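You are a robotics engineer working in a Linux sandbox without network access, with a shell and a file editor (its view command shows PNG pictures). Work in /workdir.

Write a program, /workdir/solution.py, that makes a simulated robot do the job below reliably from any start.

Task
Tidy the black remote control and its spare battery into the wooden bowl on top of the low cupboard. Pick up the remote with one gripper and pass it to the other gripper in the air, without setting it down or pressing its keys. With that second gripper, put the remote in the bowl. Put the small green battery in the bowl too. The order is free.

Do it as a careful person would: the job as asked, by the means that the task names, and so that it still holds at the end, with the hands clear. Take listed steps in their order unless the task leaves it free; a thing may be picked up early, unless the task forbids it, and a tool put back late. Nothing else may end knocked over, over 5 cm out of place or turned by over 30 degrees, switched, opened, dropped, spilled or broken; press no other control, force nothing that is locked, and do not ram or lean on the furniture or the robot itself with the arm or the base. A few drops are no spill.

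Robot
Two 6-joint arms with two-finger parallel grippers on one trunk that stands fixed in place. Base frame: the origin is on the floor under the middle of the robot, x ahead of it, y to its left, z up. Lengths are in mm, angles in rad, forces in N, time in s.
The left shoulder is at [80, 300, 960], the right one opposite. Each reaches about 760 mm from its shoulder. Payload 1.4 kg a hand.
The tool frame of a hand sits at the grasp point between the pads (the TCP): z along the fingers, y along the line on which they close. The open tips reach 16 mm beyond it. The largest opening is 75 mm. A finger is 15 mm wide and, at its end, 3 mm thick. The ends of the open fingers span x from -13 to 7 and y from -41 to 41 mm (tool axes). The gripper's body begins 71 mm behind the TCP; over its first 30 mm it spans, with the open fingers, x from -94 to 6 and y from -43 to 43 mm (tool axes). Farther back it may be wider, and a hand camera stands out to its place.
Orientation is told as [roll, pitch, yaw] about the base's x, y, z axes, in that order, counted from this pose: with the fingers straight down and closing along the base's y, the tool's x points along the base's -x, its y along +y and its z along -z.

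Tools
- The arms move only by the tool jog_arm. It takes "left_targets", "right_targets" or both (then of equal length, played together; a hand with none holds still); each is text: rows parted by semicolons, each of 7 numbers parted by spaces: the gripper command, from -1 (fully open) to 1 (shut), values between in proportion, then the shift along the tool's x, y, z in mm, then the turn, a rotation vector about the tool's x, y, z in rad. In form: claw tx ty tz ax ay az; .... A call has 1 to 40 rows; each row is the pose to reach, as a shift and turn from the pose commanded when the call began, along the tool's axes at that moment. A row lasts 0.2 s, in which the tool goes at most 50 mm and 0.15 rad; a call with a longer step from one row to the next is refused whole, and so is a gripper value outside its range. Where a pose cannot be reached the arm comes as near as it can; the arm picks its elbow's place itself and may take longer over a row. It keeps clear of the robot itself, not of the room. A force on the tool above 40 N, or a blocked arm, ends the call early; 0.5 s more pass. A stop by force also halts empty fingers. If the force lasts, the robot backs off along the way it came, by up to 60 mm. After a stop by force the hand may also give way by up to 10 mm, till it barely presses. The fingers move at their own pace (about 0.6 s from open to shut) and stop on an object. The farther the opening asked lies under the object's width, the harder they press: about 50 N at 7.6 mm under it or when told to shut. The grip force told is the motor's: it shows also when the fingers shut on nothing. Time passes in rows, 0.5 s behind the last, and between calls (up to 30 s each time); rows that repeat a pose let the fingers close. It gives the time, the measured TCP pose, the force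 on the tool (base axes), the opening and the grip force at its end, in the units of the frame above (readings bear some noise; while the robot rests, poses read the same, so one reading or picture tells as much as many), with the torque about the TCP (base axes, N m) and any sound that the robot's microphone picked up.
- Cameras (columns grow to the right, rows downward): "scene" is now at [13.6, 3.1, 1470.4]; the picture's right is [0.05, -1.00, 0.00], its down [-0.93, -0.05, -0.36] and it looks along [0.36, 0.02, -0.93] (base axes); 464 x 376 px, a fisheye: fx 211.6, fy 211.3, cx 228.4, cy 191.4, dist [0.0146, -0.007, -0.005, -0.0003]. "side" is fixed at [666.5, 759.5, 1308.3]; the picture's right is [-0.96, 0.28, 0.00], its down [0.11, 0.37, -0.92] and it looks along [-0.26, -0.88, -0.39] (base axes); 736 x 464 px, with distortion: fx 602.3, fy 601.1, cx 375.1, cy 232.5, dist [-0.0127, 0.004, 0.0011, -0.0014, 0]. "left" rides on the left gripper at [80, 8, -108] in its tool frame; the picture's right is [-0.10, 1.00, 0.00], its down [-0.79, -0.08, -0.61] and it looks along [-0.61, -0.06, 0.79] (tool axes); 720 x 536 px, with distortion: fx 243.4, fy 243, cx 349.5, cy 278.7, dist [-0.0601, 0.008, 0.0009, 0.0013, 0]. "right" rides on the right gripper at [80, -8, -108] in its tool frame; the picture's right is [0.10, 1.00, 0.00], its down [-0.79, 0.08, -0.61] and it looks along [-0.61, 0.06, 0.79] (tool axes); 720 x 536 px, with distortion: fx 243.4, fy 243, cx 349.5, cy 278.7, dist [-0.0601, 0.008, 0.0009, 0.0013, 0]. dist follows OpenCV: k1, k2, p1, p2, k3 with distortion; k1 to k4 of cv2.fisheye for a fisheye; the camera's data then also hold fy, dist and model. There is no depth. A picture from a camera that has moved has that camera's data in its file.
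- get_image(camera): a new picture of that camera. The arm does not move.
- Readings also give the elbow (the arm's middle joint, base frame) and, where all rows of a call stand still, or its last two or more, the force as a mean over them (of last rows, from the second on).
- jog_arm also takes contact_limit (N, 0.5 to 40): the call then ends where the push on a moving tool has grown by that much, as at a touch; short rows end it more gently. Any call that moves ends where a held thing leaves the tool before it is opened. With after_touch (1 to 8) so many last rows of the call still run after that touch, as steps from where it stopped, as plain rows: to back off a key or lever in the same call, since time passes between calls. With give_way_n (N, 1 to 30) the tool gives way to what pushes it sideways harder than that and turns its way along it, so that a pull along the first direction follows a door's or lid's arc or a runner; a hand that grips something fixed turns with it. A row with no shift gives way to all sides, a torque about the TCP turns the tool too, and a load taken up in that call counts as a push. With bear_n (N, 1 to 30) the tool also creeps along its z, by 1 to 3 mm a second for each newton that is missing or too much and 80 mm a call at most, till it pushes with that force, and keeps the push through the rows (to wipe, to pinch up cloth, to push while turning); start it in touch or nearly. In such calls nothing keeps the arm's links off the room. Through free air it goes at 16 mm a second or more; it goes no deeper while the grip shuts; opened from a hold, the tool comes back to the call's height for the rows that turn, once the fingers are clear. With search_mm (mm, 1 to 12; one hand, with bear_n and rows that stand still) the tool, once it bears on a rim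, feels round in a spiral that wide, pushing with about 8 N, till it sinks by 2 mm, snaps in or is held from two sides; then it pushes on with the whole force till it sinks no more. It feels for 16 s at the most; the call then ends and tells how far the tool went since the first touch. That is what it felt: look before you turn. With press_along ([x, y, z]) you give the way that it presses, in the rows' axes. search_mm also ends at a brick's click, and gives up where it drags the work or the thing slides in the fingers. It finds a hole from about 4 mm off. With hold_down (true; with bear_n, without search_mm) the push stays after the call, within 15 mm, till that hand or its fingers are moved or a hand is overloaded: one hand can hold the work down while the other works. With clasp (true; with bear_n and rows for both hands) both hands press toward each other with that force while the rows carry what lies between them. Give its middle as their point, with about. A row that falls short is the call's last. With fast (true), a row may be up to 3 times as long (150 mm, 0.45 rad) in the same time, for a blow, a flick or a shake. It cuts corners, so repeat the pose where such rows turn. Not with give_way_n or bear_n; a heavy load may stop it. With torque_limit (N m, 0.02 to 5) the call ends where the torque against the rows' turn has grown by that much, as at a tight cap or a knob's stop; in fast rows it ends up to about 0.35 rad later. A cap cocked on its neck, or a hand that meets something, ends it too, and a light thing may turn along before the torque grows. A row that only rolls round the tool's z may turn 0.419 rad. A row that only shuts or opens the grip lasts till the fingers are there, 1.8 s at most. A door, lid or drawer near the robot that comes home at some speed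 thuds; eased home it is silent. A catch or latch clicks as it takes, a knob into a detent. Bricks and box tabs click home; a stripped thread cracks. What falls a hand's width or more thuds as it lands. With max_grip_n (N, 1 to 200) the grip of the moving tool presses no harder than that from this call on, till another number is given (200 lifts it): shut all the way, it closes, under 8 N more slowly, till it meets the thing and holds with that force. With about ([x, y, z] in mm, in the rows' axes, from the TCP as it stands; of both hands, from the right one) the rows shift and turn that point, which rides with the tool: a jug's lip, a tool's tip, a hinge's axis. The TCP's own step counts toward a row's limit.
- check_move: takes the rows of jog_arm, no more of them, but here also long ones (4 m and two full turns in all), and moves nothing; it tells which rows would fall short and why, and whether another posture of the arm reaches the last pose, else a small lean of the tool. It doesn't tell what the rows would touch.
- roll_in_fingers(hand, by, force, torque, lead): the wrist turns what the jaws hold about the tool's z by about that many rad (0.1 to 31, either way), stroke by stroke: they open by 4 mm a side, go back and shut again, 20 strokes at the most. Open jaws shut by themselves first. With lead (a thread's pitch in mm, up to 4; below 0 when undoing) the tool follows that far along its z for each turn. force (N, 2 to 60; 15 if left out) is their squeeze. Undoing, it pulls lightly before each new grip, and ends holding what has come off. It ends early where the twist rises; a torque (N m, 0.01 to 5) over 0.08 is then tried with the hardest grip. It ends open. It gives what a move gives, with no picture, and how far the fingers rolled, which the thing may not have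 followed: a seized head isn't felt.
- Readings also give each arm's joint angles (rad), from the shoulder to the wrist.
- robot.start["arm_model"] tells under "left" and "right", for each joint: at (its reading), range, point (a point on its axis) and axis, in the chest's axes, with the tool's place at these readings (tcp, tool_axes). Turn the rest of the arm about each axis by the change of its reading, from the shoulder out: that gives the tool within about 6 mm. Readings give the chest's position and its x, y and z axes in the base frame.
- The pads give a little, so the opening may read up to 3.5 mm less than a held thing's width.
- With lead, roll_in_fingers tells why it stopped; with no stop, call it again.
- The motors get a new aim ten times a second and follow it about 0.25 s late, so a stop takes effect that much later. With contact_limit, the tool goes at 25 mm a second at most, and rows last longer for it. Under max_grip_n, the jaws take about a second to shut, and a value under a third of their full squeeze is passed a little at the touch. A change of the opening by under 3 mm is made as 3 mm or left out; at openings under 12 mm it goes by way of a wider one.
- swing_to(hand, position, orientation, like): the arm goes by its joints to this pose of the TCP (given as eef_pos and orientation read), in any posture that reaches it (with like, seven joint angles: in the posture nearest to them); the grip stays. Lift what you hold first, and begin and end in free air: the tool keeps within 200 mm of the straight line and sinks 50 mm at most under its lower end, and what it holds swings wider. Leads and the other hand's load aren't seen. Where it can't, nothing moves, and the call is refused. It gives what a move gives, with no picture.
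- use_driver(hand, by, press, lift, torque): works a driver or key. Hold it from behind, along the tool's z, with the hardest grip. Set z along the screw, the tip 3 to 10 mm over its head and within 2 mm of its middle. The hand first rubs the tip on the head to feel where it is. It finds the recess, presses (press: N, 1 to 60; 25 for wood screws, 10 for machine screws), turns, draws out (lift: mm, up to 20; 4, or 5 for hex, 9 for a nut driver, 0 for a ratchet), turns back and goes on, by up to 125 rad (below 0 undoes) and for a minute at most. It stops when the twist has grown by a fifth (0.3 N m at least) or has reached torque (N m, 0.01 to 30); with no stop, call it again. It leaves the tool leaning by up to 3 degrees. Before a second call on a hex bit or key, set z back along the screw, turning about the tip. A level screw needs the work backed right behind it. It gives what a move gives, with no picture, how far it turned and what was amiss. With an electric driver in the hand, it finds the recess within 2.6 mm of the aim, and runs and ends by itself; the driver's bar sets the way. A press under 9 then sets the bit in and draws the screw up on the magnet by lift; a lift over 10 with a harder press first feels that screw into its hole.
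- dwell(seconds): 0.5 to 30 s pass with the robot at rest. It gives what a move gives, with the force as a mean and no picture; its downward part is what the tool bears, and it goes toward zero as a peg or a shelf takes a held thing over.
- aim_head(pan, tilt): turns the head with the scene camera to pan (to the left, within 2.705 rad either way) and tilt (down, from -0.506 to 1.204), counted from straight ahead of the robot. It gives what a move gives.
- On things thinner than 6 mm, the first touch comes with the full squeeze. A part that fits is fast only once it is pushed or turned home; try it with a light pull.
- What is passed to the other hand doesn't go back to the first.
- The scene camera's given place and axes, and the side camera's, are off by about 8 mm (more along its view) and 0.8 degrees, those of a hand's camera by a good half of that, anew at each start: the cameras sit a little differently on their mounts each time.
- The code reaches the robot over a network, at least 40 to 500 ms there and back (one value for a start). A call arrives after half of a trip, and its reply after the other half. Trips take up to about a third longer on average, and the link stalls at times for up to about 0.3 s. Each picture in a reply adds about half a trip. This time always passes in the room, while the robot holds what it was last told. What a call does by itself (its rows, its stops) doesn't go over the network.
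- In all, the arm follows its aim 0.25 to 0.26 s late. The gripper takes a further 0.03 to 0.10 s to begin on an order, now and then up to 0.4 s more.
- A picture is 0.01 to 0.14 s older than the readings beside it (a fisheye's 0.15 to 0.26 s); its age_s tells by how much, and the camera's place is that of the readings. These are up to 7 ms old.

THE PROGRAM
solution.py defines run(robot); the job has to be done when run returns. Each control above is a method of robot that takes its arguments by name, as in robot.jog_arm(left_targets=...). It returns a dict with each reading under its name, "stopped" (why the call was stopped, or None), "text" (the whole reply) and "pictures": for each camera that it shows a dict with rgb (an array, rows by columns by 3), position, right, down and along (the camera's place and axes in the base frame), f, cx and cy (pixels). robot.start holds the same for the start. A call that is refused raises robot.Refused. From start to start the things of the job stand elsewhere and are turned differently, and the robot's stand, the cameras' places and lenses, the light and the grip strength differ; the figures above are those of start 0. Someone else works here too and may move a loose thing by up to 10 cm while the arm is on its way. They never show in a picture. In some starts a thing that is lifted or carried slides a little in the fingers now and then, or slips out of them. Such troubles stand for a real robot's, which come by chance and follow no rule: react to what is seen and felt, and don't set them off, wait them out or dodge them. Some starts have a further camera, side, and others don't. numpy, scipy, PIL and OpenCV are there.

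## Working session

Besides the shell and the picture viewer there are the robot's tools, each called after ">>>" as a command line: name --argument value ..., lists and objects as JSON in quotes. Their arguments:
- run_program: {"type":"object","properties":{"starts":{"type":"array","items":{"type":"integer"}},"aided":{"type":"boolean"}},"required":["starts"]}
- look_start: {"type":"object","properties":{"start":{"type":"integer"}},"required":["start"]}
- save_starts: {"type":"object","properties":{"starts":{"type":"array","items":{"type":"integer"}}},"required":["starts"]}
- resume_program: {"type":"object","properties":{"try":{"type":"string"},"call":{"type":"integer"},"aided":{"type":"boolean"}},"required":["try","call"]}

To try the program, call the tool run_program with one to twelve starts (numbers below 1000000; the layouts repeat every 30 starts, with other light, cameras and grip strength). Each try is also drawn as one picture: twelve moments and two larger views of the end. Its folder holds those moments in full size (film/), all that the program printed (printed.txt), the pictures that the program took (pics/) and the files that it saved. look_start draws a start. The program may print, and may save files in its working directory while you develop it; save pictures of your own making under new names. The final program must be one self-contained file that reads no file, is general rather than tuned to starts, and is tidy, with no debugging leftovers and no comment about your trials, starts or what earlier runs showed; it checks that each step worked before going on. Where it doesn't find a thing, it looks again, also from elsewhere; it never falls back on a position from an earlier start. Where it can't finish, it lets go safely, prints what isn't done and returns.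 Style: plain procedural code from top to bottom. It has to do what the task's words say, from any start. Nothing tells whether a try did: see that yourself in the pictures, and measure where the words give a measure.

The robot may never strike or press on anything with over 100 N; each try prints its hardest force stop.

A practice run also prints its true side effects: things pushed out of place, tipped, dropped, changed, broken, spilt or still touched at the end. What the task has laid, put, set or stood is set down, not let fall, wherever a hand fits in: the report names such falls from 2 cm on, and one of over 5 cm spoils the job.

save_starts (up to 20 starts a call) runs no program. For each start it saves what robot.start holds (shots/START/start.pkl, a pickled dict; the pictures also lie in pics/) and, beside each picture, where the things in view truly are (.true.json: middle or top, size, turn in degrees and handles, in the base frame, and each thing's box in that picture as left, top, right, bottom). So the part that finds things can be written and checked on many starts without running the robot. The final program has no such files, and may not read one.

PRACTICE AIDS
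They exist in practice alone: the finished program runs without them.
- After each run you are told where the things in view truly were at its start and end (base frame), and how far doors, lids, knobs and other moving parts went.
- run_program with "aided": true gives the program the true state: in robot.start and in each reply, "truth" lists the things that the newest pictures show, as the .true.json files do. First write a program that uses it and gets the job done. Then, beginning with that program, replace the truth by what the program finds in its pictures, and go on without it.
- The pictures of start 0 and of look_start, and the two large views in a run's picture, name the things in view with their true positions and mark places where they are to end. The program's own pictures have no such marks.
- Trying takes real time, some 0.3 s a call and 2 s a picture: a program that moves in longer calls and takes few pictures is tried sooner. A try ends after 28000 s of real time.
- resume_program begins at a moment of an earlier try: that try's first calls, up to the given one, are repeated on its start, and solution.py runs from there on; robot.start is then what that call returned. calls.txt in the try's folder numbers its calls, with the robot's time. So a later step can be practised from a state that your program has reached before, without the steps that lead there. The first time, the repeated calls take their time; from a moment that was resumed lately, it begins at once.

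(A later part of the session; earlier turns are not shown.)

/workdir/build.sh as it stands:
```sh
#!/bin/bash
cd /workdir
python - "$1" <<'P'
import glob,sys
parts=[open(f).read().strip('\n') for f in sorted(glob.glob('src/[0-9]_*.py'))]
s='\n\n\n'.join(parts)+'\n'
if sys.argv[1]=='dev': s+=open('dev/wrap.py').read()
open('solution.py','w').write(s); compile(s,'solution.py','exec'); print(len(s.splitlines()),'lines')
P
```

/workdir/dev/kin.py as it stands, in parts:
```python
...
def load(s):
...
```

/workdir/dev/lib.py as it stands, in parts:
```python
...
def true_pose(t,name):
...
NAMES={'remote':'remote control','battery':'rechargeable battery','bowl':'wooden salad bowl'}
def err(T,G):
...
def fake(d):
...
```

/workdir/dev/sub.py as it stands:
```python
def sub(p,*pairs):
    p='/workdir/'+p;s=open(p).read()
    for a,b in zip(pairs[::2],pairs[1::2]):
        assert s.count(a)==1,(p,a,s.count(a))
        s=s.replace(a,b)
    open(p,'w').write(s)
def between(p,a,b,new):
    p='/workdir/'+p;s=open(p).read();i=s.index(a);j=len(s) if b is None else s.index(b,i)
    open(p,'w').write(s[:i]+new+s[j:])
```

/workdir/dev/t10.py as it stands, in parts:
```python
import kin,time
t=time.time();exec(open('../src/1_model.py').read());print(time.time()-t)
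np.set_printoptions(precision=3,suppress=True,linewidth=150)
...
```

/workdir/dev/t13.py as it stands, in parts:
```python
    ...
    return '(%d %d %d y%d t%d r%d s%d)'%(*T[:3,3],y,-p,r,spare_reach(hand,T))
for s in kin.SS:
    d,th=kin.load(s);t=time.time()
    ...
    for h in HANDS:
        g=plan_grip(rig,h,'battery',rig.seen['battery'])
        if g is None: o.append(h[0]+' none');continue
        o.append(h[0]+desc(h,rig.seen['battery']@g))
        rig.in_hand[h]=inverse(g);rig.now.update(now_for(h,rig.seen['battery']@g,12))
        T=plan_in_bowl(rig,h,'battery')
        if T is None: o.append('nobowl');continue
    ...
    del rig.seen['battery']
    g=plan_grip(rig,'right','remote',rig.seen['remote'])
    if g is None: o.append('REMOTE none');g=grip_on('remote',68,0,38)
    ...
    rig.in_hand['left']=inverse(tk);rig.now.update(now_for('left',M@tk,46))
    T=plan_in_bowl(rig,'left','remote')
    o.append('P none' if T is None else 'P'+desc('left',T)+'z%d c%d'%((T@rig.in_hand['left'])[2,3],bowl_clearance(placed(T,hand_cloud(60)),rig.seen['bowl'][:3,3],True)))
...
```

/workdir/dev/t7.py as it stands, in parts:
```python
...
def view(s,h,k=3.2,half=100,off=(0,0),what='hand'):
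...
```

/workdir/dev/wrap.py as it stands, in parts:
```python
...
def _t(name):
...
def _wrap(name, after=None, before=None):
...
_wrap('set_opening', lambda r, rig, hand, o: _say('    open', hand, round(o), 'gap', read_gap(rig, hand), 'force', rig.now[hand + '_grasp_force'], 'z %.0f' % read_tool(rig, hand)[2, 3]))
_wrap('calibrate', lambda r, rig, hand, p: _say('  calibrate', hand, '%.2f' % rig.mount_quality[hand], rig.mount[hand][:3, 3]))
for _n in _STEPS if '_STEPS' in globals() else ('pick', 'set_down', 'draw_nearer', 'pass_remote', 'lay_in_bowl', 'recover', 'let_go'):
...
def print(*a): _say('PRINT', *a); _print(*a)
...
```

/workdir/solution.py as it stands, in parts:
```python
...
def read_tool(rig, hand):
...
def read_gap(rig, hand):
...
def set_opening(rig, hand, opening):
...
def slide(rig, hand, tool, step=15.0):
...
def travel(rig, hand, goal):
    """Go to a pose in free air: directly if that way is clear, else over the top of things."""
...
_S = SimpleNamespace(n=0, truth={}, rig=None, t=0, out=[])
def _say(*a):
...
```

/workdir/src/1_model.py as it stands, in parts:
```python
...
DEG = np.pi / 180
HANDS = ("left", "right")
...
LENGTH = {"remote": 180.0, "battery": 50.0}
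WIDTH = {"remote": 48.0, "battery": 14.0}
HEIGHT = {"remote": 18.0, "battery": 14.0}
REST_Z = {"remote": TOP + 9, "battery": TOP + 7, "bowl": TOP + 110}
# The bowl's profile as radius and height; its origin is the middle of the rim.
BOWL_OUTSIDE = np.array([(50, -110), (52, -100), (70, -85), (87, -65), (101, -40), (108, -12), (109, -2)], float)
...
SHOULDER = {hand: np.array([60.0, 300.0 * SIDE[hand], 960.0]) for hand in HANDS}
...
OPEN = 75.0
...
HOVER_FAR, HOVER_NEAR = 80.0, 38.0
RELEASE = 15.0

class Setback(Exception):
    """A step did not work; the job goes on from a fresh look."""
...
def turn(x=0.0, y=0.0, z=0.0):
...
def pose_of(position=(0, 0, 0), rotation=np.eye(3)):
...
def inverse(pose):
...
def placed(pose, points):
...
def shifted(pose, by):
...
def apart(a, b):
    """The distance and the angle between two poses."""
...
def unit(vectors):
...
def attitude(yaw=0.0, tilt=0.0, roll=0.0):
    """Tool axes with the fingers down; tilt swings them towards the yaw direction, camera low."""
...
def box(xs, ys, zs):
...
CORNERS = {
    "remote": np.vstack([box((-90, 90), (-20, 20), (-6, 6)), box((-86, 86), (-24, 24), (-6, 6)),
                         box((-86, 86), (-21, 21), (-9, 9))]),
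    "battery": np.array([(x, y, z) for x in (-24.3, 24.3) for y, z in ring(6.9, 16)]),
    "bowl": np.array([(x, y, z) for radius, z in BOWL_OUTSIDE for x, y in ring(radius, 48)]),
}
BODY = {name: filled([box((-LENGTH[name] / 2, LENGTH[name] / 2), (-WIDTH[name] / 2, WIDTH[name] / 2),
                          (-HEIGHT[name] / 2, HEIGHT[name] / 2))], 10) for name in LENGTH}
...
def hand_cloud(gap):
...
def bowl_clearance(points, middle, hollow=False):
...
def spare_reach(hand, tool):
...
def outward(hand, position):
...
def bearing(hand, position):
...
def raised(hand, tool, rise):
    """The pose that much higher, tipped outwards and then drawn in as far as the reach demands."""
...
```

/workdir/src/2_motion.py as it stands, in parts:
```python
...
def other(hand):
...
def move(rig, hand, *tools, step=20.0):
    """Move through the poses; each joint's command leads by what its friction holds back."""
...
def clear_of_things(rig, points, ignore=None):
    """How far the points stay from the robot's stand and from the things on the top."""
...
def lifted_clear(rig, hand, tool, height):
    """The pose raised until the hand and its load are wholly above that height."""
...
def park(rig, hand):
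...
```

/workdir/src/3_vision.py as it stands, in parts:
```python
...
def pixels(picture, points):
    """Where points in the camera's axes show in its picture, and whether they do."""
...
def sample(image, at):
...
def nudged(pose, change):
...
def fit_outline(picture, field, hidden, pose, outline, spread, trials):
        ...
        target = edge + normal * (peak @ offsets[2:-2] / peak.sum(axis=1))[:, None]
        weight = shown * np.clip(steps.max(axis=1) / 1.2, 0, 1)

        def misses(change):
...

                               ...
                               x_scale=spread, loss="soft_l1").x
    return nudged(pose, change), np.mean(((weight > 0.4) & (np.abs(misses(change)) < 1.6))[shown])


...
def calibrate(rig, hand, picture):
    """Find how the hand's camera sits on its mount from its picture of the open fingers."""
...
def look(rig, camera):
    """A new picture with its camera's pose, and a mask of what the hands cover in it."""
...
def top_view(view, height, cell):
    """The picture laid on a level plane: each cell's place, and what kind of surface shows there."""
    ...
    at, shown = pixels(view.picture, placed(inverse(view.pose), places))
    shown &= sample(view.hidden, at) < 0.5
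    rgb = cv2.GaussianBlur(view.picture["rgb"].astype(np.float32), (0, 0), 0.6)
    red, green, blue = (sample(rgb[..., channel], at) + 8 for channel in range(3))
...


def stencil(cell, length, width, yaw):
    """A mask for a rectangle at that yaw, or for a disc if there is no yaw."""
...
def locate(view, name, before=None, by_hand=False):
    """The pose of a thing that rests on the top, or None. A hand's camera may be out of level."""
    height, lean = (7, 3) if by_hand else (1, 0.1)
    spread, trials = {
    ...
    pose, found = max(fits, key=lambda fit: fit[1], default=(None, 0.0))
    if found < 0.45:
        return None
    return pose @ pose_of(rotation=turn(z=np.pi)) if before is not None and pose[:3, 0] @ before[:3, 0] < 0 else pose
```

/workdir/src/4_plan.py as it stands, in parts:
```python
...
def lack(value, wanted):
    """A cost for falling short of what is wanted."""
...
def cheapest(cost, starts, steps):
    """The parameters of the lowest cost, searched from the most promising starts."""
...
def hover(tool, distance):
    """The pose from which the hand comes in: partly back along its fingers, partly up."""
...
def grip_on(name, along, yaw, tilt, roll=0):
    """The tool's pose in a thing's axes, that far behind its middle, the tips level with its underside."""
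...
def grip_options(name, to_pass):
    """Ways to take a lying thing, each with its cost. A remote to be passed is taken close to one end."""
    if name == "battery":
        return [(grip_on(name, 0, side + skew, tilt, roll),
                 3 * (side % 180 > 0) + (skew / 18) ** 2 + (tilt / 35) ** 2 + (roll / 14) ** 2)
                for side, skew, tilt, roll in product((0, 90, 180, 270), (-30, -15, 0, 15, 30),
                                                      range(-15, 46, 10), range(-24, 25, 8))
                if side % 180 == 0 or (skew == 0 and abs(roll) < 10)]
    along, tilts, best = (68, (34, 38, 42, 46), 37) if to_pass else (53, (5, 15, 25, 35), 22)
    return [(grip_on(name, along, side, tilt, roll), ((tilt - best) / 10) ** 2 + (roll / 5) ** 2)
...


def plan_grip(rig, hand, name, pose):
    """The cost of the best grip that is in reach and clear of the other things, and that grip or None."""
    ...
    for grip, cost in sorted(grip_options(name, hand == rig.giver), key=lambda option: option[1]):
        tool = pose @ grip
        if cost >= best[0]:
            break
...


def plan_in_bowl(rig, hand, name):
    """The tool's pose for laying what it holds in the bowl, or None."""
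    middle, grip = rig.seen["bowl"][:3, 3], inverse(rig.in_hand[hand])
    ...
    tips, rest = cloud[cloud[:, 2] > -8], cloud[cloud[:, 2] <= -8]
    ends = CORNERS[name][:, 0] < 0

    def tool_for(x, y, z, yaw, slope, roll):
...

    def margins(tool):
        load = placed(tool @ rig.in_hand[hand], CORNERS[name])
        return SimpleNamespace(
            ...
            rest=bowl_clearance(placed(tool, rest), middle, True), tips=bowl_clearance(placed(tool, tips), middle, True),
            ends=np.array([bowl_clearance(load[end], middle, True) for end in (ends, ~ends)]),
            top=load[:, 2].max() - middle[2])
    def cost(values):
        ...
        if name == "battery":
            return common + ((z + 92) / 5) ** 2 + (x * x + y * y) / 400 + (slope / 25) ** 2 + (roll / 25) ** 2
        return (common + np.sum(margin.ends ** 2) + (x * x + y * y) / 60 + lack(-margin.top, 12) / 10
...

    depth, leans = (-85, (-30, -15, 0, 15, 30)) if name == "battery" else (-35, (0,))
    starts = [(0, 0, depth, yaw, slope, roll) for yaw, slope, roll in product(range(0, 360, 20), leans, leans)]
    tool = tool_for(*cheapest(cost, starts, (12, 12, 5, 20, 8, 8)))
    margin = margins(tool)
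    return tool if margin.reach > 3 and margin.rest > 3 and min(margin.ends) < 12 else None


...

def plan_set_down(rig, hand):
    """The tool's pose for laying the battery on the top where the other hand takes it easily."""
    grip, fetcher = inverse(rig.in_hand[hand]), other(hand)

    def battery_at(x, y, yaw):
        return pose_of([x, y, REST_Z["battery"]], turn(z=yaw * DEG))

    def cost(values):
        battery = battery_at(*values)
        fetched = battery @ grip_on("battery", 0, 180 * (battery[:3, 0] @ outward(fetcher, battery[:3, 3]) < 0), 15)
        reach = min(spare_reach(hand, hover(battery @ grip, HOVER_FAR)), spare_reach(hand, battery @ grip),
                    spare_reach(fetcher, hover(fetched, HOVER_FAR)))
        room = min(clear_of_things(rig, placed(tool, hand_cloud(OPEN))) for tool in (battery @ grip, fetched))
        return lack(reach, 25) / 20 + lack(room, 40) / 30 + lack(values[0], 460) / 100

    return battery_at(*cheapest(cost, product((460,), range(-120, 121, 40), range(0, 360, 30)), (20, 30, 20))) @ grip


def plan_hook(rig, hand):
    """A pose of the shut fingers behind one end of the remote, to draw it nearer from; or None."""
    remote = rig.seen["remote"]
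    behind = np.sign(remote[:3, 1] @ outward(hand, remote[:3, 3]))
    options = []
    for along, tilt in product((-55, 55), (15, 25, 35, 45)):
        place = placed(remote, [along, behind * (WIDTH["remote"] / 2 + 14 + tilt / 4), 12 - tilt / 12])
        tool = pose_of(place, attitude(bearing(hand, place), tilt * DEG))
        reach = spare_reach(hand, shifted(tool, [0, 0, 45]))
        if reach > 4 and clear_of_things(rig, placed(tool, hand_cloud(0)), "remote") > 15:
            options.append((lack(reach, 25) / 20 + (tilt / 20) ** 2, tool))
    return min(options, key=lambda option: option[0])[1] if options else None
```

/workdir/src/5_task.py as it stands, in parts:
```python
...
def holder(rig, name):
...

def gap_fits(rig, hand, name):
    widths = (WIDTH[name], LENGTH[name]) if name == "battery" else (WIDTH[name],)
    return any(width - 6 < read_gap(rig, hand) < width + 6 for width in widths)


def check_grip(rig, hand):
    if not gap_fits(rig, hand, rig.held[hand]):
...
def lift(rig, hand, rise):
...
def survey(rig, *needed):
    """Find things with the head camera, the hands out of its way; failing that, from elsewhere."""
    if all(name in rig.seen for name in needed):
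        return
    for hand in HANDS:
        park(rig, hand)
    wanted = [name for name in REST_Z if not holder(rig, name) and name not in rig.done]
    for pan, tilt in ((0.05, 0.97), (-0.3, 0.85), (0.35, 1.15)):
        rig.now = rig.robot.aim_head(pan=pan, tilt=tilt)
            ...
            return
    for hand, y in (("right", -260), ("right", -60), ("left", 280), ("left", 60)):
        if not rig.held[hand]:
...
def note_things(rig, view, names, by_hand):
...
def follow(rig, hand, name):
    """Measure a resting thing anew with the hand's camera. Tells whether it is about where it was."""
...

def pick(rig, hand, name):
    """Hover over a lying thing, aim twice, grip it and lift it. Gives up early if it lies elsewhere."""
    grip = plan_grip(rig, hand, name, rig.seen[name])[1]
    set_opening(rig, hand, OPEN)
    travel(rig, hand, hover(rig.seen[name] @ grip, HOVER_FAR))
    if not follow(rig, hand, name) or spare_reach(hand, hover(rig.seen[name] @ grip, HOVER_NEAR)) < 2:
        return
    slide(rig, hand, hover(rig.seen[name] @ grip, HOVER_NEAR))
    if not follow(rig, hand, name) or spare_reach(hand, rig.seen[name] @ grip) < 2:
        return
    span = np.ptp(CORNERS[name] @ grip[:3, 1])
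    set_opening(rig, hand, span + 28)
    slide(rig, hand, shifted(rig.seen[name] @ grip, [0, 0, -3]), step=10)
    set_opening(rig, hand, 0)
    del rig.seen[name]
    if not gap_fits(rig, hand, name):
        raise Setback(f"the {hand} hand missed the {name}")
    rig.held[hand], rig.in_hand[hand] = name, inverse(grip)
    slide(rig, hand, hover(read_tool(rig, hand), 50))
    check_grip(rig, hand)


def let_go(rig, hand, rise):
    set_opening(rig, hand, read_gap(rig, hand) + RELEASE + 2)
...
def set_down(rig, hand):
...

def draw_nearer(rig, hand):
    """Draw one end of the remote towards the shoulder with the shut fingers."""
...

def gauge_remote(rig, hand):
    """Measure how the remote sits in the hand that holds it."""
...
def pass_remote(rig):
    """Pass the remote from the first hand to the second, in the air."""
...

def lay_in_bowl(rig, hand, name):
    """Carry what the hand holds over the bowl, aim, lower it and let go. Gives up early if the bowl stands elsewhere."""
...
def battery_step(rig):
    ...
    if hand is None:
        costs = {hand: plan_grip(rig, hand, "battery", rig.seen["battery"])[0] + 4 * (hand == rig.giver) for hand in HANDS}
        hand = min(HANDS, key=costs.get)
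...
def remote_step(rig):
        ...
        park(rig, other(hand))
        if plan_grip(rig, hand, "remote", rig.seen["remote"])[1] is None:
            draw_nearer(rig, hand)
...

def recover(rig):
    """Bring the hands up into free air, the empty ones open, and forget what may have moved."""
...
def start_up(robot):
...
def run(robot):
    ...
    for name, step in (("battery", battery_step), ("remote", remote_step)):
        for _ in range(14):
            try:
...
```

```bash
cd /workdir/dev; python - <<'E'
from sub import *
between('src/3_vision.py',"    red, green, blue = (sample(rgb[..., channel]","def stencil",'''    colours = np.array([sample(rgb[..., channel], at) + 8 for channel in range(3)])
    red, green, blue = colours
    orange = shown & (red > 1.3 * blue) & (green > 0.62 * red) & (green < 0.95 * red) & (green > 1.1 * blue)
    wood = np.percentile(colours[:, orange], 70, axis=1) if orange.sum() > 100 else np.array([180.0, 140.0, 90.0])
    red, green, blue = colours / wood[:, None, None]
    return SimpleNamespace(
        places=places, shown=shown, cell=cell,
        wood=orange & (red > 0.7),
        bowl=orange & (red < 0.72),
        remote=shown & (red < 0.55) & (green < 0.55),
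        battery=shown & (green > 1.25 * red) & (blue < 1.25 * green) & (green > 0.25))


''')
E
cat > t20.py <<'E'
from lib import *
from multiprocessing import Pool
def one(s):
    d,th=kin.load(s);rig=fake(d);o=[]
    for h in HANDS: calibrate(rig,h,d['pictures'][h])
    q=min(rig.mount_quality.values())
    for h in HANDS: rig.mount_quality[h]=9
    for cam in ('scene','right','left'):
        v=look(rig,cam)
        for n in NAMES:
            G=true_pose(th[NAMES[n]],n);P=CORNERS[n] if n=='bowl' else BODY[n]
            u,ok=pixels(v.picture,placed(inverse(v.pose)@G,P));vis=(ok&(sample(v.hidden,u)<.5)).mean()
            T=locate(v,n,by_hand=cam!='scene')
            e=None if T is None else err(T,G)
            bad=e is not None and (np.hypot(*e[:2])>(45 if cam=='scene' else 60) or (n!='bowl' and abs(e[3])>15))
            o.append((s,cam,n,vis,e,bad,np.linalg.norm(G[:3,3]-v.pose[:3,3])))
    return o
if __name__=='__main__':
    R=sum(Pool(2).map(one,kin.SS),[])
    for cam in ('scene','right','left'):
        for n in NAMES:
            A=[r for r in R if r[1]==cam and r[2]==n];V=[r for r in A if r[3]>.9]
            print(cam,n,'visible',len(V),'missed',[(r[0],int(r[6])) for r in V if r[4] is None],'wrong',[(r[0],round(r[3],1).item(),r[4][[0,1,3]].round().astype(int).tolist()) for r in A if r[5]])
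E
time python t20.py
```

```text
scene remote visible 34 missed [] wrong [(5, 0.4, [114, 602, -61]), (35, 0.4, [110, 592, -61]), (62, 0.5, [102, 533, 61])]
scene battery visible 69 missed [] wrong []
scene bowl visible 37 missed [(22, 775), (56, 851)] wrong [(31, 0.9, [50, 15, 0]), (37, 0.7, [48, 0, 0])]
right remote visible 7 missed [] wrong [(1, 0.0, [-3, 385, 19]), (13, 0.3, [139, 624, -10]), (17, 0.7, [38, 485, -59]), (20, 0.1, [-60, 391, -35]), (22, 0.7, [-25, 439, -52]), (24, 0.7, [153, 503, 25]), (28, 1.0, [-105, 129, 4]), (29, 0.3, [224, 757, 57]), (30, 0.0, [-159, 339, 48]), (31, 0.0, [5, 393, 19]), (32, 0.8, [181, -96, -11]), (35, 0.9, [-165, 145, 40]), (42, 0.2, [-37, 338, -15]), (43, 0.3, [107, 603, -1]), (50, 0.1, [-53, 415, -34]), (59, 0.1, [211, 753, 63]), (61, 0.0, [-10, 375, 20])]
right battery visible 48 missed [(56, 474)] wrong [(11, 0.7, [56, 30, -2]), (14, 0.2, [23, 12, -56]), (25, 0.4, [10, 7, 87]), (41, 0.2, [63, 20, -2]), (55, 0.3, [9, 7, 87])]
right bowl visible 0 missed [] wrong []
left remote visible 23 missed [(42, 622), (50, 650)] wrong [(0, 1.0, [-205, 230, -59]), (5, 0.0, [167, 604, -56]), (7, 0.0, [-124, 471, -72]), (9, 0.0, [350, 133, 60]), (10, 1.0, [-57, -23, -3]), (11, 0.9, [-26, 42, 16]), (18, 0.0, [33, 377, -16]), (20, 1.0, [-17, -258, 29]), (23, 1.0, [-190, 598, -85]), (24, 0.0, [223, 467, -34]), (27, 0.2, [318, 80, 30]), (28, 0.0, [-98, 601, 5]), (30, 1.0, [-190, 201, -58]), (32, 0.0, [-164, 572, -15]), (35, 0.0, [-156, 638, 37]), (37, 0.0, [-125, 270, -72]), (40, 1.0, [-81, -3, -6]), (41, 0.8, [-14, 32, 15]), (45, 0.9, [34, -54, 0]), (53, 1.0, [-197, 599, -86]), (57, 0.3, [330, 76, 35]), (60, 1.0, [-207, 237, -60]), (62, 0.0, [-164, 576, -14]), (65, 0.0, [177, 603, -55]), (69, 0.1, [254, 211, 48]), (70, 1.0, [-91, 12, 1])]
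left battery visible 54 missed [(0, 509), (2, 548), (7, 447), (10, 540), (13, 405), (19, 539), (21, 309), (25, 296), (28, 328), (32, 547), (35, 472), (36, 448), (37, 449), (38, 479), (40, 543), (43, 406), (49, 534), (51, 298), (54, 425), (55, 292), (58, 335), (60, 512), (62, 555), (65, 467), (67, 437)] wrong [(16, 0.4, [-25, 27, 85]), (34, 1.0, [26, -17, -21]), (46, 0.5, [3, 12, -17]), (66, 1.0, [25, -1, -17])]
left bowl visible 0 missed [] wrong []
real	2m34.724s
user	4m51.775s
sys	0m2.736s
```

```bash
cd /workdir/dev; python - <<'E'
from sub import *
sub('src/3_vision.py',"""    return nudged(pose, change), np.mean(((weight > 0.4) & (np.abs(misses(change)) < 1.6))[shown])
""","""    matched = (weight > 0.4) & (np.abs(misses(change)) < 1.6)
    return nudged(pose, change), matched.sum() / max(shown.sum(), 0.45 * len(shown))
""","""    shown &= sample(view.hidden, at) < 0.5
""","""    shown &= (sample(view.hidden, at) < 0.5) & (unit(places - view.pose[:3, 3])[..., 2] < -0.2)
""","""    return SimpleNamespace(
        places=places,""","""    dark = shown & (red < 0.55) & (green < 0.55)
    beside_black = cv2.dilate((dark & (blue > 1.4 * red)).astype(np.uint8), stencil(cell, 30, 30, None).astype(np.uint8))
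    return SimpleNamespace(
        places=places,""","remote=shown & (red < 0.55) & (green < 0.55),","remote=dark & (beside_black > 0),",
"    if found < 0.45:\n","    if found < (0.7 if before is None and name != \"bowl\" else 0.5):\n")
E
time python t20.py
```

```text
scene remote visible 34 missed [] wrong [(35, 0.4, [110, 592, -61])]
scene battery visible 69 missed [] wrong []
scene bowl visible 37 missed [(22, 775), (56, 851)] wrong [(31, 0.9, [50, 15, 0]), (37, 0.7, [48, 0, 0])]
right remote visible 7 missed [] wrong [(13, 0.3, [139, 624, -10]), (43, 0.3, [107, 603, -1])]
right battery visible 48 missed [(3, 534), (33, 533), (56, 474), (63, 541)] wrong [(11, 0.7, [56, 30, -2]), (41, 0.2, [63, 20, -2])]
right bowl visible 0 missed [] wrong []
left remote visible 23 missed [(0, 696), (12, 622), (20, 643), (23, 722), (30, 696), (42, 622), (50, 650), (53, 723), (60, 699)] wrong [(7, 0.0, [-124, 471, -72]), (10, 1.0, [-64, -12, -3]), (28, 0.0, [-98, 601, 5]), (32, 0.0, [-164, 572, -15]), (34, 0.5, [126, 627, -43]), (36, 0.7, [41, -48, -5]), (37, 0.0, [-124, 485, -72]), (40, 1.0, [-80, -3, -6]), (45, 0.9, [34, -55, 0]), (62, 0.0, [-164, 575, -14]), (65, 0.0, [177, 603, -55]), (70, 1.0, [-90, 11, 1])]
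left battery visible 54 missed [(0, 509), (2, 548), (7, 447), (10, 540), (13, 405), (19, 539), (21, 309), (22, 496), (25, 296), (28, 328), (32, 547), (35, 472), (36, 448), (37, 449), (38, 479), (40, 543), (43, 406), (49, 534), (51, 298), (52, 504), (54, 425), (55, 292), (58, 335), (60, 512), (62, 555), (65, 467), (66, 446), (67, 437)] wrong [(34, 1.0, [26, -17, -21]), (46, 0.5, [3, 12, -17])]
left bowl visible 0 missed [] wrong []
real	2m35.082s
user	4m52.299s
sys	0m3.069s
```

```bash
cd /workdir/dev; python - <<'E'
from sub import *
between('src/5_task.py',"def pick(","def let_go",'''def pick(rig, hand, name):
    """Hover over a lying thing, aim twice, grip it and lift it. Gives up early if it lies elsewhere."""
    set_opening(rig, hand, OPEN)
    for distance in (HOVER_FAR, HOVER_NEAR):
        grip = plan_grip(rig, hand, name)[1]
        if grip is None:
            return
        travel(rig, hand, hover(rig.seen[name] @ grip, distance))
        if not follow(rig, hand, name):
            return
    tool = rig.seen.pop(name) @ grip
    set_opening(rig, hand, opening_for(name, grip))
    slide(rig, hand, shifted(tool, [0, 0, 4]), step=12)
    slide(rig, hand, shifted(tool, [0, 0, -PRESS]), step=6)
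    set_opening(rig, hand, 0)
    if not gap_fits(rig, hand, name):
        raise Setback(f"the {hand} hand missed the {name}")
    rig.held[hand], rig.in_hand[hand] = name, inverse(grip)
    slide(rig, hand, hover(read_tool(rig, hand), 50))
    check_grip(rig, hand)


''')
sub('src/4_plan.py','''def plan_grip(rig, hand, name, pose):''','''def opening_for(name, grip):
    """How far the fingers open to come down round a thing; less if they lean sideways."""
    along, across, up = np.abs(grip[:3, 1])
    if name == "remote" or along > across:
        return OPEN
    return WIDTH[name] + 30 * along + max(26 - 30 * up, 13)


def plan_grip(rig, hand, name):''',"        tool = pose @ grip\n","        tool = rig.seen[name] @ grip\n")
sub('src/5_task.py','plan_grip(rig, hand, "battery", rig.seen["battery"])','plan_grip(rig, hand, "battery")','plan_grip(rig, hand, "remote", rig.seen["remote"])','plan_grip(rig, hand, "remote")')
sub('src/1_model.py',"RELEASE = 15.0","RELEASE, PRESS = 15.0, 8.0")
sub('src/3_vision.py',"height, lean = (7, 3) if by_hand","height, lean = (2, 3) if by_hand")
E
cat > exp1.py <<'E'

def _run(robot):
    global grip_options
    rig = start_up(robot); hand = 'right'
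    trials = [(0,0,5,16),(0,0,5,24),(0,0,5,-24),(0,0,5,30),(0,0,5,-30),(0,0,5,35),(0,0,-15,-35),(0,30,45,0),(0,-30,45,0),(0,0,45,24),(0,0,45,-24),(0,25,35,24),(0,25,35,-24),(0,-20,-15,30),
              (90,0,5,0),(90,0,25,0),(90,0,45,0),(90,0,45,0),(90,0,45,8),(90,0,35,0)]
    for side, skew, tilt, roll in trials:
        try:
            survey(rig, 'bowl', 'battery')
            grip_options = lambda name, to_pass: [(grip_on(name, 0, side + s + skew, tilt, roll), 0) for s in (0, 180)]
            _say('TRIAL', side, skew, tilt, roll)
            for k in range(2):
                if not rig.held[hand]: pick(rig, hand, 'battery')
            if not rig.held[hand]: print('trial', side, skew, tilt, roll, 'no plan'); continue
            look(rig, hand)
            t = _S.truth['battery']; T = read_tool(rig, hand)
            print('trial', side, skew, tilt, roll, 'OK gap', read_gap(rig, hand), placed(inverse(T), t['centre']))
            set_down_at = pose_of([425, -115, 807], turn(z=35 * DEG))
            tool = min((set_down_at @ pose_of(rotation=turn(z=a)) @ inverse(rig.in_hand[hand]) for a in (0, np.pi)), key=lambda p: apart(p, T)[1])
            travel(rig, hand, hover(tool, 30)); slide(rig, hand, shifted(tool, [0, 0, -3]), step=10); let_go(rig, hand, 60)
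            rig.seen['battery'] = set_down_at
        except Setback as e:
            print('trial', side, skew, tilt, roll, 'FAILED', str(e)[:50]); recover(rig)
E
cd ..; ./build.sh dev; cat dev/exp1.py >> solution.py
```

```text
1098 lines
```

>>> run_program --starts '[22]' --aided true

```text
start 22: the program ran to its end; ended at 530 s after 326 calls; force stops 0; side effects: aa cell on the floor; picture: runs/010_start22/film.png
truly, at the start (base frame, mm): remote control middle [563.0, -251.0, 809.0], turned -172.0 degrees; wooden salad bowl middle [505.0, 194.0, 855.0], turned 180.0 degrees; rechargeable battery middle [421.0, -115.0, 807.0], turned -55.0 degrees; remote control channel key middle [567.0, -283.0, 820.0], slid to -0.0 (shut 0.0, open 2.0); remote control volume up key middle [563.0, -249.0, 820.0], slid to -0.0 (shut 0.0, open 2.0); remote control power key middle [572.0, -316.0, 820.0], slid to -0.0 (shut 0.0, open 2.0); remote control volume down key middle [558.0, -215.0, 820.0], slid to -0.0 (shut 0.0, open 2.0); left games cupboard drawer middle [493.0, 325.0, 671.0], slid to 0.0 (shut 0.0, open 300.0); right games cupboard drawer middle [493.0, -125.0, 671.0], slid to 0.0 (shut 0.0, open 300.0); slate coaster middle [633.0, 330.0, 809.0], turned -93.0 degrees; slate coaster middle [632.0, 333.0, 803.0], turned -90.0 degrees; film disc middle [685.0, 442.0, 801.0], turned -180.0 degrees
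truly, at the end (base frame, mm): remote control middle [563.0, -251.0, 809.0], turned -172.0 degrees; wooden salad bowl middle [505.0, 194.0, 855.0], turned 180.0 degrees; rechargeable battery middle [385.0, 217.0, 7.0], turned -155.0 degrees; remote control power key middle [572.0, -316.0, 820.0], slid to -0.0 (shut 0.0, open 2.0); remote control channel key middle [567.0, -283.0, 820.0], slid to -0.0 (shut 0.0, open 2.0); remote control volume up key middle [563.0, -249.0, 820.0], slid to -0.0 (shut 0.0, open 2.0); remote control volume down key middle [558.0, -215.0, 820.0], slid to -0.0 (shut 0.0, open 2.0); left games cupboard drawer middle [493.0, 325.0, 671.0], slid to 0.0 (shut 0.0, open 300.0); slate coaster middle [633.0, 330.0, 809.0], turned -93.0 degrees; film disc middle [685.0, 442.0, 801.0], turned -180.0 degrees
truly, parts that move: remote control channel key slides from 0 (shut) to 2 (open) mm: -0 at the start, -0 to -0 on the way, -0 at the end; remote control volume up key slides from 0 (shut) to 2 (open) mm: -0 at the start, -0 to -0 on the way, -0 at the end; remote control power key slides from 0 (shut) to 2 (open) mm: -0 at the start, -0 to -0 on the way, -0 at the end; remote control volume down key slides from 0 (shut) to 2 (open) mm: -0 at the start, -0 to -0 on the way, -0 at the end; left games cupboard drawer slides from 0 (shut) to 300 (open) mm: 0 at the start, 0 to 0 on the way, 0 at the end; right games cupboard drawer slides from 0 (shut) to 300 (open) mm: 0 at the start, 0 to 0 on the way, 0 at the end
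trial 0 0 5 16 OK gap 12.6 [ 1.7 -2.9 11.9]
trial 0 0 5 24 OK gap 12.6 [ 2.8 -2.9 12.9]
trial 0 0 5 -24 OK gap 12.6 [ 5.  -5.2 19.1]
trial 0 0 5 30 OK gap 12.6 [ 1.6 -1.8 13.8]
trial 0 0 5 -30 OK gap 12.6 [ 4.  -5.4 20.2]
trial 0 0 5 35 no plan
trial 0 0 -15 -35 no plan
trial 0 30 45 0 OK gap 13.0 [ 5.   1.5 13.9]
trial 0 -30 45 0 OK gap 12.6 [ 7.6 -3.2 15.6]
trial 0 0 45 24 OK gap 12.6 [ 6.9 -6.5 18.8]
trial 0 0 45 -24 OK gap 12.6 [12.6 -3.3 20.4]
trial 0 25 35 24 OK gap 12.6 [ 2.6  0.6 17.8]
trial 0 25 35 -24 FAILED the battery is not where it was
trial 0 -20 -15 30 FAILED cannot find the battery
trial 90 0 5 0 FAILED cannot find the battery
trial 90 0 25 0 FAILED cannot find the battery
trial 90 0 45 0 FAILED cannot find the battery
trial 90 0 45 0 FAILED cannot find the battery
trial 90 0 45 8 FAILED cannot find the battery
trial 90 0 35 0 FAILED cannot find the battery
```

```bash
cd /workdir; grep -n "TRIAL 0 25 35 24" runs/010_start22/trace.txt; awk '/TRIAL 0 25 35 24/{f=1} f{print; n++} n>28{exit}' runs/010_start22/trace.txt | cut -c1-160; grep -c "TRIAL" runs/010_start22/trace.txt; awk '/TRIAL 0 0 5 35/{f=1} f{print; n++} n>5{exit}' runs/010_start22/trace.txt | cut -c1-160; python dev/t16.py '010*' 2>/dev/null || (cd dev; python t16.py '010*')
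```

```text
216:#159 215s TRIAL 0 25 35 24
#159 215s TRIAL 0 25 35 24
#159 215s PICK right battery
#160 216s     open right 75 gap 74.8 force 0.1 z 888
#161 219s     move right (426 -151 893 y44 p-31.6 r28.2) err [ 0.8 -1.5 -0.1] 0.5deg F [-0.5  0.2 -1.1] gap 74.8
#162 219s   measure battery (441 -119 811 y37 p-0.0 r-0.0) found 1.00 true [439, -119, 807] y215 t164
#162 219s   measure battery (441 -119 811 y37 p-0.0 r-0.0) found 1.00 true [439, -119, 807] y215 t164
#163 222s     move right (443 -140 857 y47 p-32.0 r28.1) err [ 0.6 -1.9 -0.6] 0.6deg F [-2.3 -1.2  0.5] gap 74.8
#164 222s   measure battery (439 -118 810 y39 p-0.0 r0.0) found 1.00 true [439, -119, 807] y215 t164
#164 222s   measure battery (439 -119 810 y39 p-0.0 r-0.0) found 1.00 true [439, -119, 807] y215 t164
#165 224s     open right 39 gap 39.9 force 0.1 z 856
#166 226s     move right (439 -126 826 y48 p-31.3 r28.8) err [-1.8 -1.7  0.7] 0.4deg F [ 2.9 -2.5  4.4] gap 39.7
#167 227s     move right (439 -126 825 y47 p-31.5 r29.1) err [-1.4 -1.7 11.8] 1.0deg F [ 1.2 -2.1  8.9] gap 39.5
#168 228s     open right 0 gap 12.6 force 52.2 z 820
#169 230s     move right (442 -146 863 y47 p-32.3 r28.3) err [-1.  -1.6 -3.5] 0.3deg F [ 0.3  0.9 -3. ] gap 12.6
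#170 230s PRINT trial 0 25 35 24 OK gap 12.6 [ 2.6  0.6 17.8]
#171 231s     move right (423 -133 844 y44 p-31.2 r28.6) err [-2.8 -1.6 -2.6] 0.5deg F [ 7.7  0.4 -1.2] gap 12.6
#172 233s     move right (423 -121 821 y43 p-31.2 r29.2) err [-2.6 -0.2  5.4] 0.8deg F [-5.7 -1.8  6.9] gap 12.6
#172 233s LET_GO right
#173 234s     open right 30 gap 29.4 force 0.1 z 824
#174 236s     move right (419 -120 883 y42 p-31.0 r31.1) err [ 0.1 -0.6 -1. ] 0.3deg F [-1.1 -0.4 -2.4] gap 29.4
#174 236s TRIAL 0 25 35 -24
#174 236s PICK right battery
#175 237s     open right 75 gap 75.0 force 0.1 z 884
#176 239s TEXT heard: thud
#176 239s     move right (394 -134 891 y76 p-31.6 r-28.3) err [-0.5 -1.9 -2. ] 0.2deg F [4.8 1.6 0. ] gap 75.0
#177 239s   measure battery (413 -121 807 y39 p0.0 r0.0) found 0.00 true [385, 217, 7] y-65 t33
#177 239s PRINT trial 0 25 35 -24 FAILED the battery is not where it was
#177 239s RECOVER
#178 242s     move right (395 -135 950 y76 p-31.7 r-28.4) err [ 0.5 -1.9 -0.1] 0.2deg F [ 1.8  2.1 -1.6] gap 75.0
13
#87 118s TRIAL 0 0 5 35
#87 118s PICK right battery
#88 119s     open right 75 gap 75.0 force 0.1 z 884
#89 122s     move right (440 -144 894 y32 p-4.4 r34.9) err [ 0.6 -2.6  0.9] 0.4deg F [-2.5 -0.6  0.3] gap 75.0
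#90 122s   measure battery (429 -131 807 y38 p0.0 r0.0) found 1.00 true [429, -133, 807] y216 t154
#90 122s   measure battery (429 -131 807 y38 p0.0 r0.0) found 1.00 true [429, -133, 807] y216 t154
010_start22 | right | r408 t5 roll15 | tip -0.2 gap 31 F [7.2 1.  7. ] | tip 0.1 gap 13 F [ 2.5 -1.1  7.1]
010_start22 | right | r406 t5 roll24 | tip -0.5 gap 27 F [1.3 0.5 6.1] | tip 0.5 gap 13 F [ 1.3 -0.9  6.9]
010_start22 | right | r408 t5 roll-25 | tip 1.0 gap 27 F [-3.2 -1.8  7.8] | tip 2.5 gap 13 F [-0.9  0.6  6.6]
010_start22 | right | r406 t5 roll30 | tip -1.3 gap 27 F [-3.1 -1.5  6.1] | tip -0.6 gap 13 F [ 2.8 -0.1  5.6]
010_start22 | right | r408 t4 roll-30 | tip 1.2 gap 27 F [-4.8 -3.3  6.8] | tip 1.3 gap 13 F [-4.1 -2.   5.3]
010_start22 | right | r407 t46 roll-2 | tip 3.4 gap 55 F [-0.9 -1.5  7. ] | tip 2.9 gap 13 F [ 0.1 -0.8  4.7]
010_start22 | right | r412 t46 roll-1 | tip 5.1 gap 54 F [-4.7 -2.2 11.2] | tip 5.7 gap 13 F [-0.1 -0.5  4.8]
010_start22 | right | r411 t41 roll33 | tip 5.3 gap 27 F [-4.3 -3.5 10. ] | tip 6.6 gap 13 F [-3.1 -2.   6. ]
010_start22 | right | r414 t41 roll-34 | tip 5.4 gap 28 F [-7.4 -1.8 12.3] | tip 6.8 gap 13 F [-2.4  0.2  6.5]
010_start22 | right | r420 t32 roll29 | tip 0.1 gap 40 F [ 1.2 -2.1  8.9] | tip 1.0 gap 13 F [-0.7 -1.3  6.3]
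```

```bash
cd /workdir/dev; python - <<'E'
from sub import *
between('src/4_plan.py','    if name == "battery":\n        return [(grip_on','    along, tilts, best','''    if name == "battery":
        return [(grip_on(name, 0, side + skew, tilt, roll), (skew / 18) ** 2 + (tilt / 35) ** 2 + (roll / 16) ** 2)
                for side, skew, tilt, roll in product((0, 180), (-30, -15, 0, 15, 30), range(-15, 46, 10), range(-30, 31, 6))
                if abs(roll) < 25 or tilt < 30]
''')
between('src/4_plan.py','def opening_for','def plan_grip','''def opening_for(name, grip):
    """How far the fingers open to come down round a thing; less if they lean sideways."""
    along, _, up = np.abs(grip[:3, 1])
    return OPEN if name == "remote" else WIDTH[name] + 30 * along + max(26 - 30 * up, 13)


def squared_up(grip):
    """A thing's pose in the tool's axes once the shut fingers have turned it square to them."""
    in_hand = inverse(grip)
    along = unit(in_hand[:3, 0] * [1, 0, 1])
    across = np.array([0, np.sign(in_hand[1, 1]), 0])
    return pose_of(in_hand[:3, 3], np.column_stack([along, across, np.cross(along, across)]))


''')
sub('src/4_plan.py','''"""The tool's pose for laying what it holds in the bowl, or None."""''','''"""The tool's pose for laying what it holds in the bowl, or None; and the height left to fall."""''',
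'''    return tool if margin.reach > 3 and margin.rest > 3 and min(margin.ends) < 12 else None
''','''    fall = (tool @ rig.in_hand[hand])[2, 3] - middle[2] - depth
    return tool if margin.reach > 3 and margin.rest > 3 and fall < 30 else None, fall
''','''    depth, leans = (-85, (-30, -15, 0, 15, 30)) if name == "battery" else (-35, (0,))
    starts = [(0, 0, depth, yaw''','''    depth, leans = IN_BOWL_Z[name], (-30, -15, 0, 15, 30) if name == "battery" else (0,)
    starts = [(0, 0, depth + 4, yaw''',"((z + 92) / 5) ** 2","((z - depth) / 5) ** 2",
'''    ends = CORNERS[name][:, 0] < 0
''','''    corners = box((-LENGTH[name] / 2, LENGTH[name] / 2), (-WIDTH[name] / 2, WIDTH[name] / 2), (-HEIGHT[name] / 2, HEIGHT[name] / 2))
''',"rig.in_hand[hand], CORNERS[name])","rig.in_hand[hand], corners)","np.array([bowl_clearance(load[end], middle, True) for end in (ends, ~ends)])","bowl_clearance(load.reshape(2, 4, 3), middle, True)")
sub('src/1_model.py',"# The bowl's profile",'''IN_BOWL_Z = {"remote": -29.0, "battery": -93.0}
# The bowl's profile''')
between('src/4_plan.py','def plan_set_down',None,'''def plan_set_down(rig, hand):
    """The tool's pose for laying the battery down within the other hand's reach, so that it cannot roll off."""
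    grip, fetcher = inverse(rig.in_hand[hand]), other(hand)

    def battery_at(x, y, yaw):
        return pose_of([x, y, REST_Z["battery"]], turn(z=yaw * DEG))

    def cost(values):
        battery = battery_at(*values)
        fetched = battery @ grip_on("battery", 0, 180 * (battery[0, 0] < 0), 20)
        reach = min(spare_reach(hand, hover(battery @ grip, HOVER_FAR)), spare_reach(hand, battery @ grip),
                    spare_reach(fetcher, hover(fetched, HOVER_FAR)))
        room = min(clear_of_things(rig, placed(tool, hand_cloud(OPEN))) for tool in (battery @ grip, fetched))
        return lack(reach, 25) / 20 + lack(room, 40) / 30 + lack(values[0], 490) / 150 + 20 * battery[1, 0] ** 2

    return battery_at(*cheapest(cost, product((480,), range(-120, 121, 40), range(0, 360, 30)), (20, 30, 20))) @ grip


def plan_hook(rig, hand, name):
    """A pose of the shut fingers behind a thing, to draw it nearer from; or None."""
    pose = rig.seen[name]
    out = outward(hand, pose[:3, 3])
    along, across, _ = np.abs(out @ pose[:3, :3]) + 1e-6
    best = (np.inf, None)
    for end, lean, spin in product((-58, 58) if name == "remote" else (0,), (15, 25, 35, 45), (-75, -40, 0, 40, 75)):
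        behind = min((LENGTH[name] / 2 - abs(end)) / along, WIDTH[name] / 2 / across) + 12 + HEIGHT[name] * lean / 60
        axes = attitude(bearing(hand, pose[:3, 3]), lean * DEG) @ turn(z=spin * DEG)
        tip = placed(pose, [end, 0, 7 - HEIGHT[name] / 2]) + behind * out
        tool = pose_of(tip - 15 * axes[:, 2], axes)
        reach = spare_reach(hand, shifted(tool, [0, 0, HOVER_NEAR]))
        cost = lack(reach, 20) / 20 + (lean / 20) ** 2 + (spin / 40) ** 2
        if reach > 3 and cost < best[0] and clear_of_things(rig, placed(tool, hand_cloud(0)), name) > 12:
            best = (cost, tool)
    return best[1]
''')
between('src/5_task.py','def gap_fits','def check_grip','''def gap_fits(rig, hand, name):
    return abs(read_gap(rig, hand) - WIDTH[name]) < 6


''')
between('src/5_task.py','    for hand, y in (("right", -260)','        if all(name in rig.seen for name in needed):\n            return\n    raise','''    for hand, y in (("right", -260), ("right", -80), ("left", 100), ("left", 380)):
        if not rig.held[hand]:
            travel(rig, hand, raised(hand, pose_of([380, y, 1010], attitude()), 0))
            note_things(rig, look(rig, hand), wanted, by_hand=True)
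            park(rig, hand)
''')
sub('src/5_task.py',"rig.held[hand], rig.in_hand[hand] = name, inverse(grip)","rig.held[hand], rig.in_hand[hand] = name, squared_up(grip)")
between('src/5_task.py','def draw_nearer','def gauge_remote','''def draw_nearer(rig, hand, name):
    """Look closely at a thing that seems out of reach; if it is, draw it in with the shut fingers."""
    place = rig.seen[name][:3, 3]
    out = outward(hand, place)
    set_opening(rig, hand, OPEN)
    travel(rig, hand, raised(hand, pose_of(place - 60 * out, attitude(bearing(hand, place), 35 * DEG)), 130))
    follow(rig, hand, name)
    if plan_grip(rig, hand, name)[1] is not None:
        return
    set_opening(rig, hand, 0)
    for aimed in (False, True):
        tool = plan_hook(rig, hand, name)
        if tool is None:
            raise Setback(f"the {name} is out of reach")
        travel(rig, hand, shifted(tool, [0, 0, HOVER_NEAR]))
        if not aimed and not follow(rig, hand, name):
            return
    del rig.seen[name]
    slide(rig, hand, tool, step=8)
    slide(rig, hand, shifted(tool, -90 * out), step=5)
    slide(rig, hand, shifted(read_tool(rig, hand), 8 * out))
    lift(rig, hand, 60)


''')
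between('src/5_task.py','def lay_in_bowl','def recover','''def lies_in_bowl(rig, view, name):
    """Whether enough of the thing's colour shows inside the bowl."""
    middle = rig.seen["bowl"][:3, 3]
    flat = top_view(view, middle[2] + IN_BOWL_Z[name] + HEIGHT[name] / 2, 2.0)
    inside = np.linalg.norm(flat.places[..., :2] - middle[:2], axis=-1) < (75 if name == "battery" else 100)
    share = np.sum(getattr(flat, name) & inside) * flat.cell ** 2 / (LENGTH[name] * WIDTH[name])
    return share > (0.2 if name == "battery" else 0.45)


def lay_in_bowl(rig, hand, name):
    """Carry what the hand holds over the bowl, aim, lower it and let go. Gives up early if the bowl stands elsewhere."""
    if name == "remote":
        gauge_remote(rig, hand)
    tool = plan_in_bowl(rig, hand, name)[0]
    if tool is None:
        raise Setback("the bowl is out of reach")
    travel(rig, hand, lifted_clear(rig, hand, tool, REST_Z["bowl"] + 25))
    check_grip(rig, hand)
    before = rig.seen["bowl"]
    if not follow(rig, hand, "bowl"):
        return
    tool = rig.seen["bowl"] @ inverse(before) @ tool
    depth = read_tool(rig, hand)[2, 3] - tool[2, 3]
    move(rig, hand, *(raised(hand, tool, height) for height in np.linspace(depth, 0, int(depth / 12) + 2)))
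    check_grip(rig, hand)
    let_go(rig, hand, depth + 20)
    set_opening(rig, hand, OPEN)
    if lies_in_bowl(rig, look(rig, hand), name):
        rig.done.add(name)


def fetch(rig, hand, name):
    park(rig, other(hand))
    if plan_grip(rig, hand, name)[1] is None:
        draw_nearer(rig, hand, name)
    else:
        pick(rig, hand, name)


def battery_step(rig):
    hand = holder(rig, "battery")
    survey(rig, "bowl", *([] if hand else ["battery"]))
    if hand is None:
        place = rig.seen["battery"][:3, 3]
        fetch(rig, min(HANDS, key=lambda hand: (plan_grip(rig, hand, "battery")[0] + 5 * (hand == rig.giver),
                                                np.linalg.norm(place - SHOULDER[hand]))), "battery")
    elif hand == rig.giver and plan_in_bowl(rig, hand, "battery")[1] > 13:
        set_down(rig, hand)
    else:
        lay_in_bowl(rig, hand, "battery")


def remote_step(rig):
    hand = holder(rig, "remote")
    survey(rig, "bowl", *([] if hand else ["remote"]))
    if hand is None:
        fetch(rig, other(rig.giver) if rig.passed else rig.giver, "remote")
    elif hand == rig.giver:
        pass_remote(rig)
    else:
        lay_in_bowl(rig, hand, "remote")


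''')
sub('src/4_plan.py',"""    return tool if margin.reach > 3 and margin.rest > 3 and fall < 30 else None, fall
""","""    return (tool, fall) if margin.reach > 3 and margin.rest > 3 and fall < 35 else (None, np.inf)
""")
between('src/5_task.py','        for _ in range(14):','    for hand in HANDS:\n        park(rig, hand)\n    for name in LENGTH:\n        print','''        setbacks = 0
        for _ in range(24):
            try:
                step(rig)
            except (Setback, robot.Refused) as trouble:
                print(f"Setback with the {name}: {trouble}")
                setbacks += 1
                recover(rig)
            if name in rig.done or setbacks == 5:
                break
''')
sub('dev/wrap.py',"_wrap('calibrate'","_wrap('lies_in_bowl', lambda r, rig, v, name: _say('  in_bowl', name, r, _t(name)))\n_wrap('calibrate'")
E
sed -i "s/g=plan_grip(rig,h,'battery',rig.seen\['battery'\])/c,g=plan_grip(rig,h,'battery')/; s/g=plan_grip(rig,'right','remote',rig.seen\['remote'\])/c,g=plan_grip(rig,'right','remote')/; s/T=plan_in_bowl(rig,h,'battery')/T,fall=plan_in_bowl(rig,h,'battery')/; s/T=plan_in_bowl(rig,'left','remote')/T,fall=plan_in_bowl(rig,'left','remote')/; s/rig.in_hand\[h\]=inverse(g)/rig.in_hand[h]=squared_up(g)/; s/for s in kin.SS:/for s in map(int,sys.argv[1:]):/" t13.py; python t13.py 0 2 5 9 10 19 26 27 29; cd ..; ./build.sh dev
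```

```text
0 l(553 -36 816 y3 t45 r0 s42) ->(474 159 841 y0 t12 r0 s89)bz12 c16 R(620 -177 816 y-3 t38 r0 s65) M(455 -146 892 y94 t38 r0 s69)(444 -17 887 y-85 t24 r0 s49) P(425 130 886 y31 t21 r0 s85)z881 c14 1.1s
2 l(542 -155 816 y-154 t-12 r30 s14) ->(533 65 836 y44 t7 r-11 s35)bz7 c16 R(421 -199 816 y-76 t34 r0 s34) M(427 -199 885 y95 t34 r0 s64)(414 -71 879 y-84 t24 r0 s44) P(483 69 887 y11 t19 r1 s47)z880 c14 1.1s
5 l(463 -94 816 y-135 t-14 r18 s37) ->(429 91 834 y-41 t8 r0 s87)bz6 c17 R(395 -385 816 y55 t38 r0 s90) M(424 -212 885 y95 t38 r0 s54)(411 -83 879 y-84 t24 r0 s38) P(392 120 886 y-35 t22 r2 s125)z882 c13 1.1s
9 l none r(639 -92 816 y72 t44 r-8 s25) nobowl R(448 -307 816 y84 t38 r0 s47) M(474 -97 877 y92 t38 r0 s85)(469 31 871 y-87 t24 r0 s55) P(568 191 883 y-13 t22 r0 s40)z879 c12 1.1s
10 l none r(662 -58 818 y111 t21 r-32 s13) nobowl REMOTE none M(462 -139 885 y95 t38 r0 s71)(450 -10 879 y-84 t24 r0 s51) P(531 132 883 y8 t23 r-1 s56)z880 c12 1.2s
19 l(557 -66 818 y22 t33 r-21 s34) ->(463 144 840 y-53 t11 r0 s90)bz9 c16 R(426 -267 816 y61 t37 r0 s120) M(448 -162 891 y95 t38 r0 s68)(436 -33 885 y-84 t24 r0 s47) P(454 197 886 y-75 t22 r4 s98)z882 c13 1.0s
26 l(601 12 816 y-132 t-14 r18 s12) ->(625 210 842 y-93 t8 r20 s33)bz14 c13 R(487 -120 816 y-16 t37 r0 s140) M(477 -106 877 y93 t37 r0 s79)(468 23 871 y-86 t24 r0 s54) P(562 204 886 y-12 t21 r0 s41)z880 c14 1.1s
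27 l(507 -58 817 y-49 t34 r-14 s34) ->(622 209 839 y-93 t6 r20 s34)bz10 c15 R(504 -269 818 y100 t33 r-6 s33) M(493 -112 879 y103 t33 r-6 s71)(471 14 871 y-79 t24 r0 s52) P(564 186 885 y-9 t22 r-1 s39)z880 c13 1.1s
29 l(594 -80 817 y-96 t42 r24 s22) ->(439 268 841 y71 t12 r0 s88)bz11 c16 R(486 -213 816 y12 t37 r0 s124) M(470 -60 897 y91 t38 r0 s76)(466 68 892 y-88 t24 r0 s65) P(395 304 886 y-35 t22 r2 s122)z882 c13 0.9s
1127 lines
```

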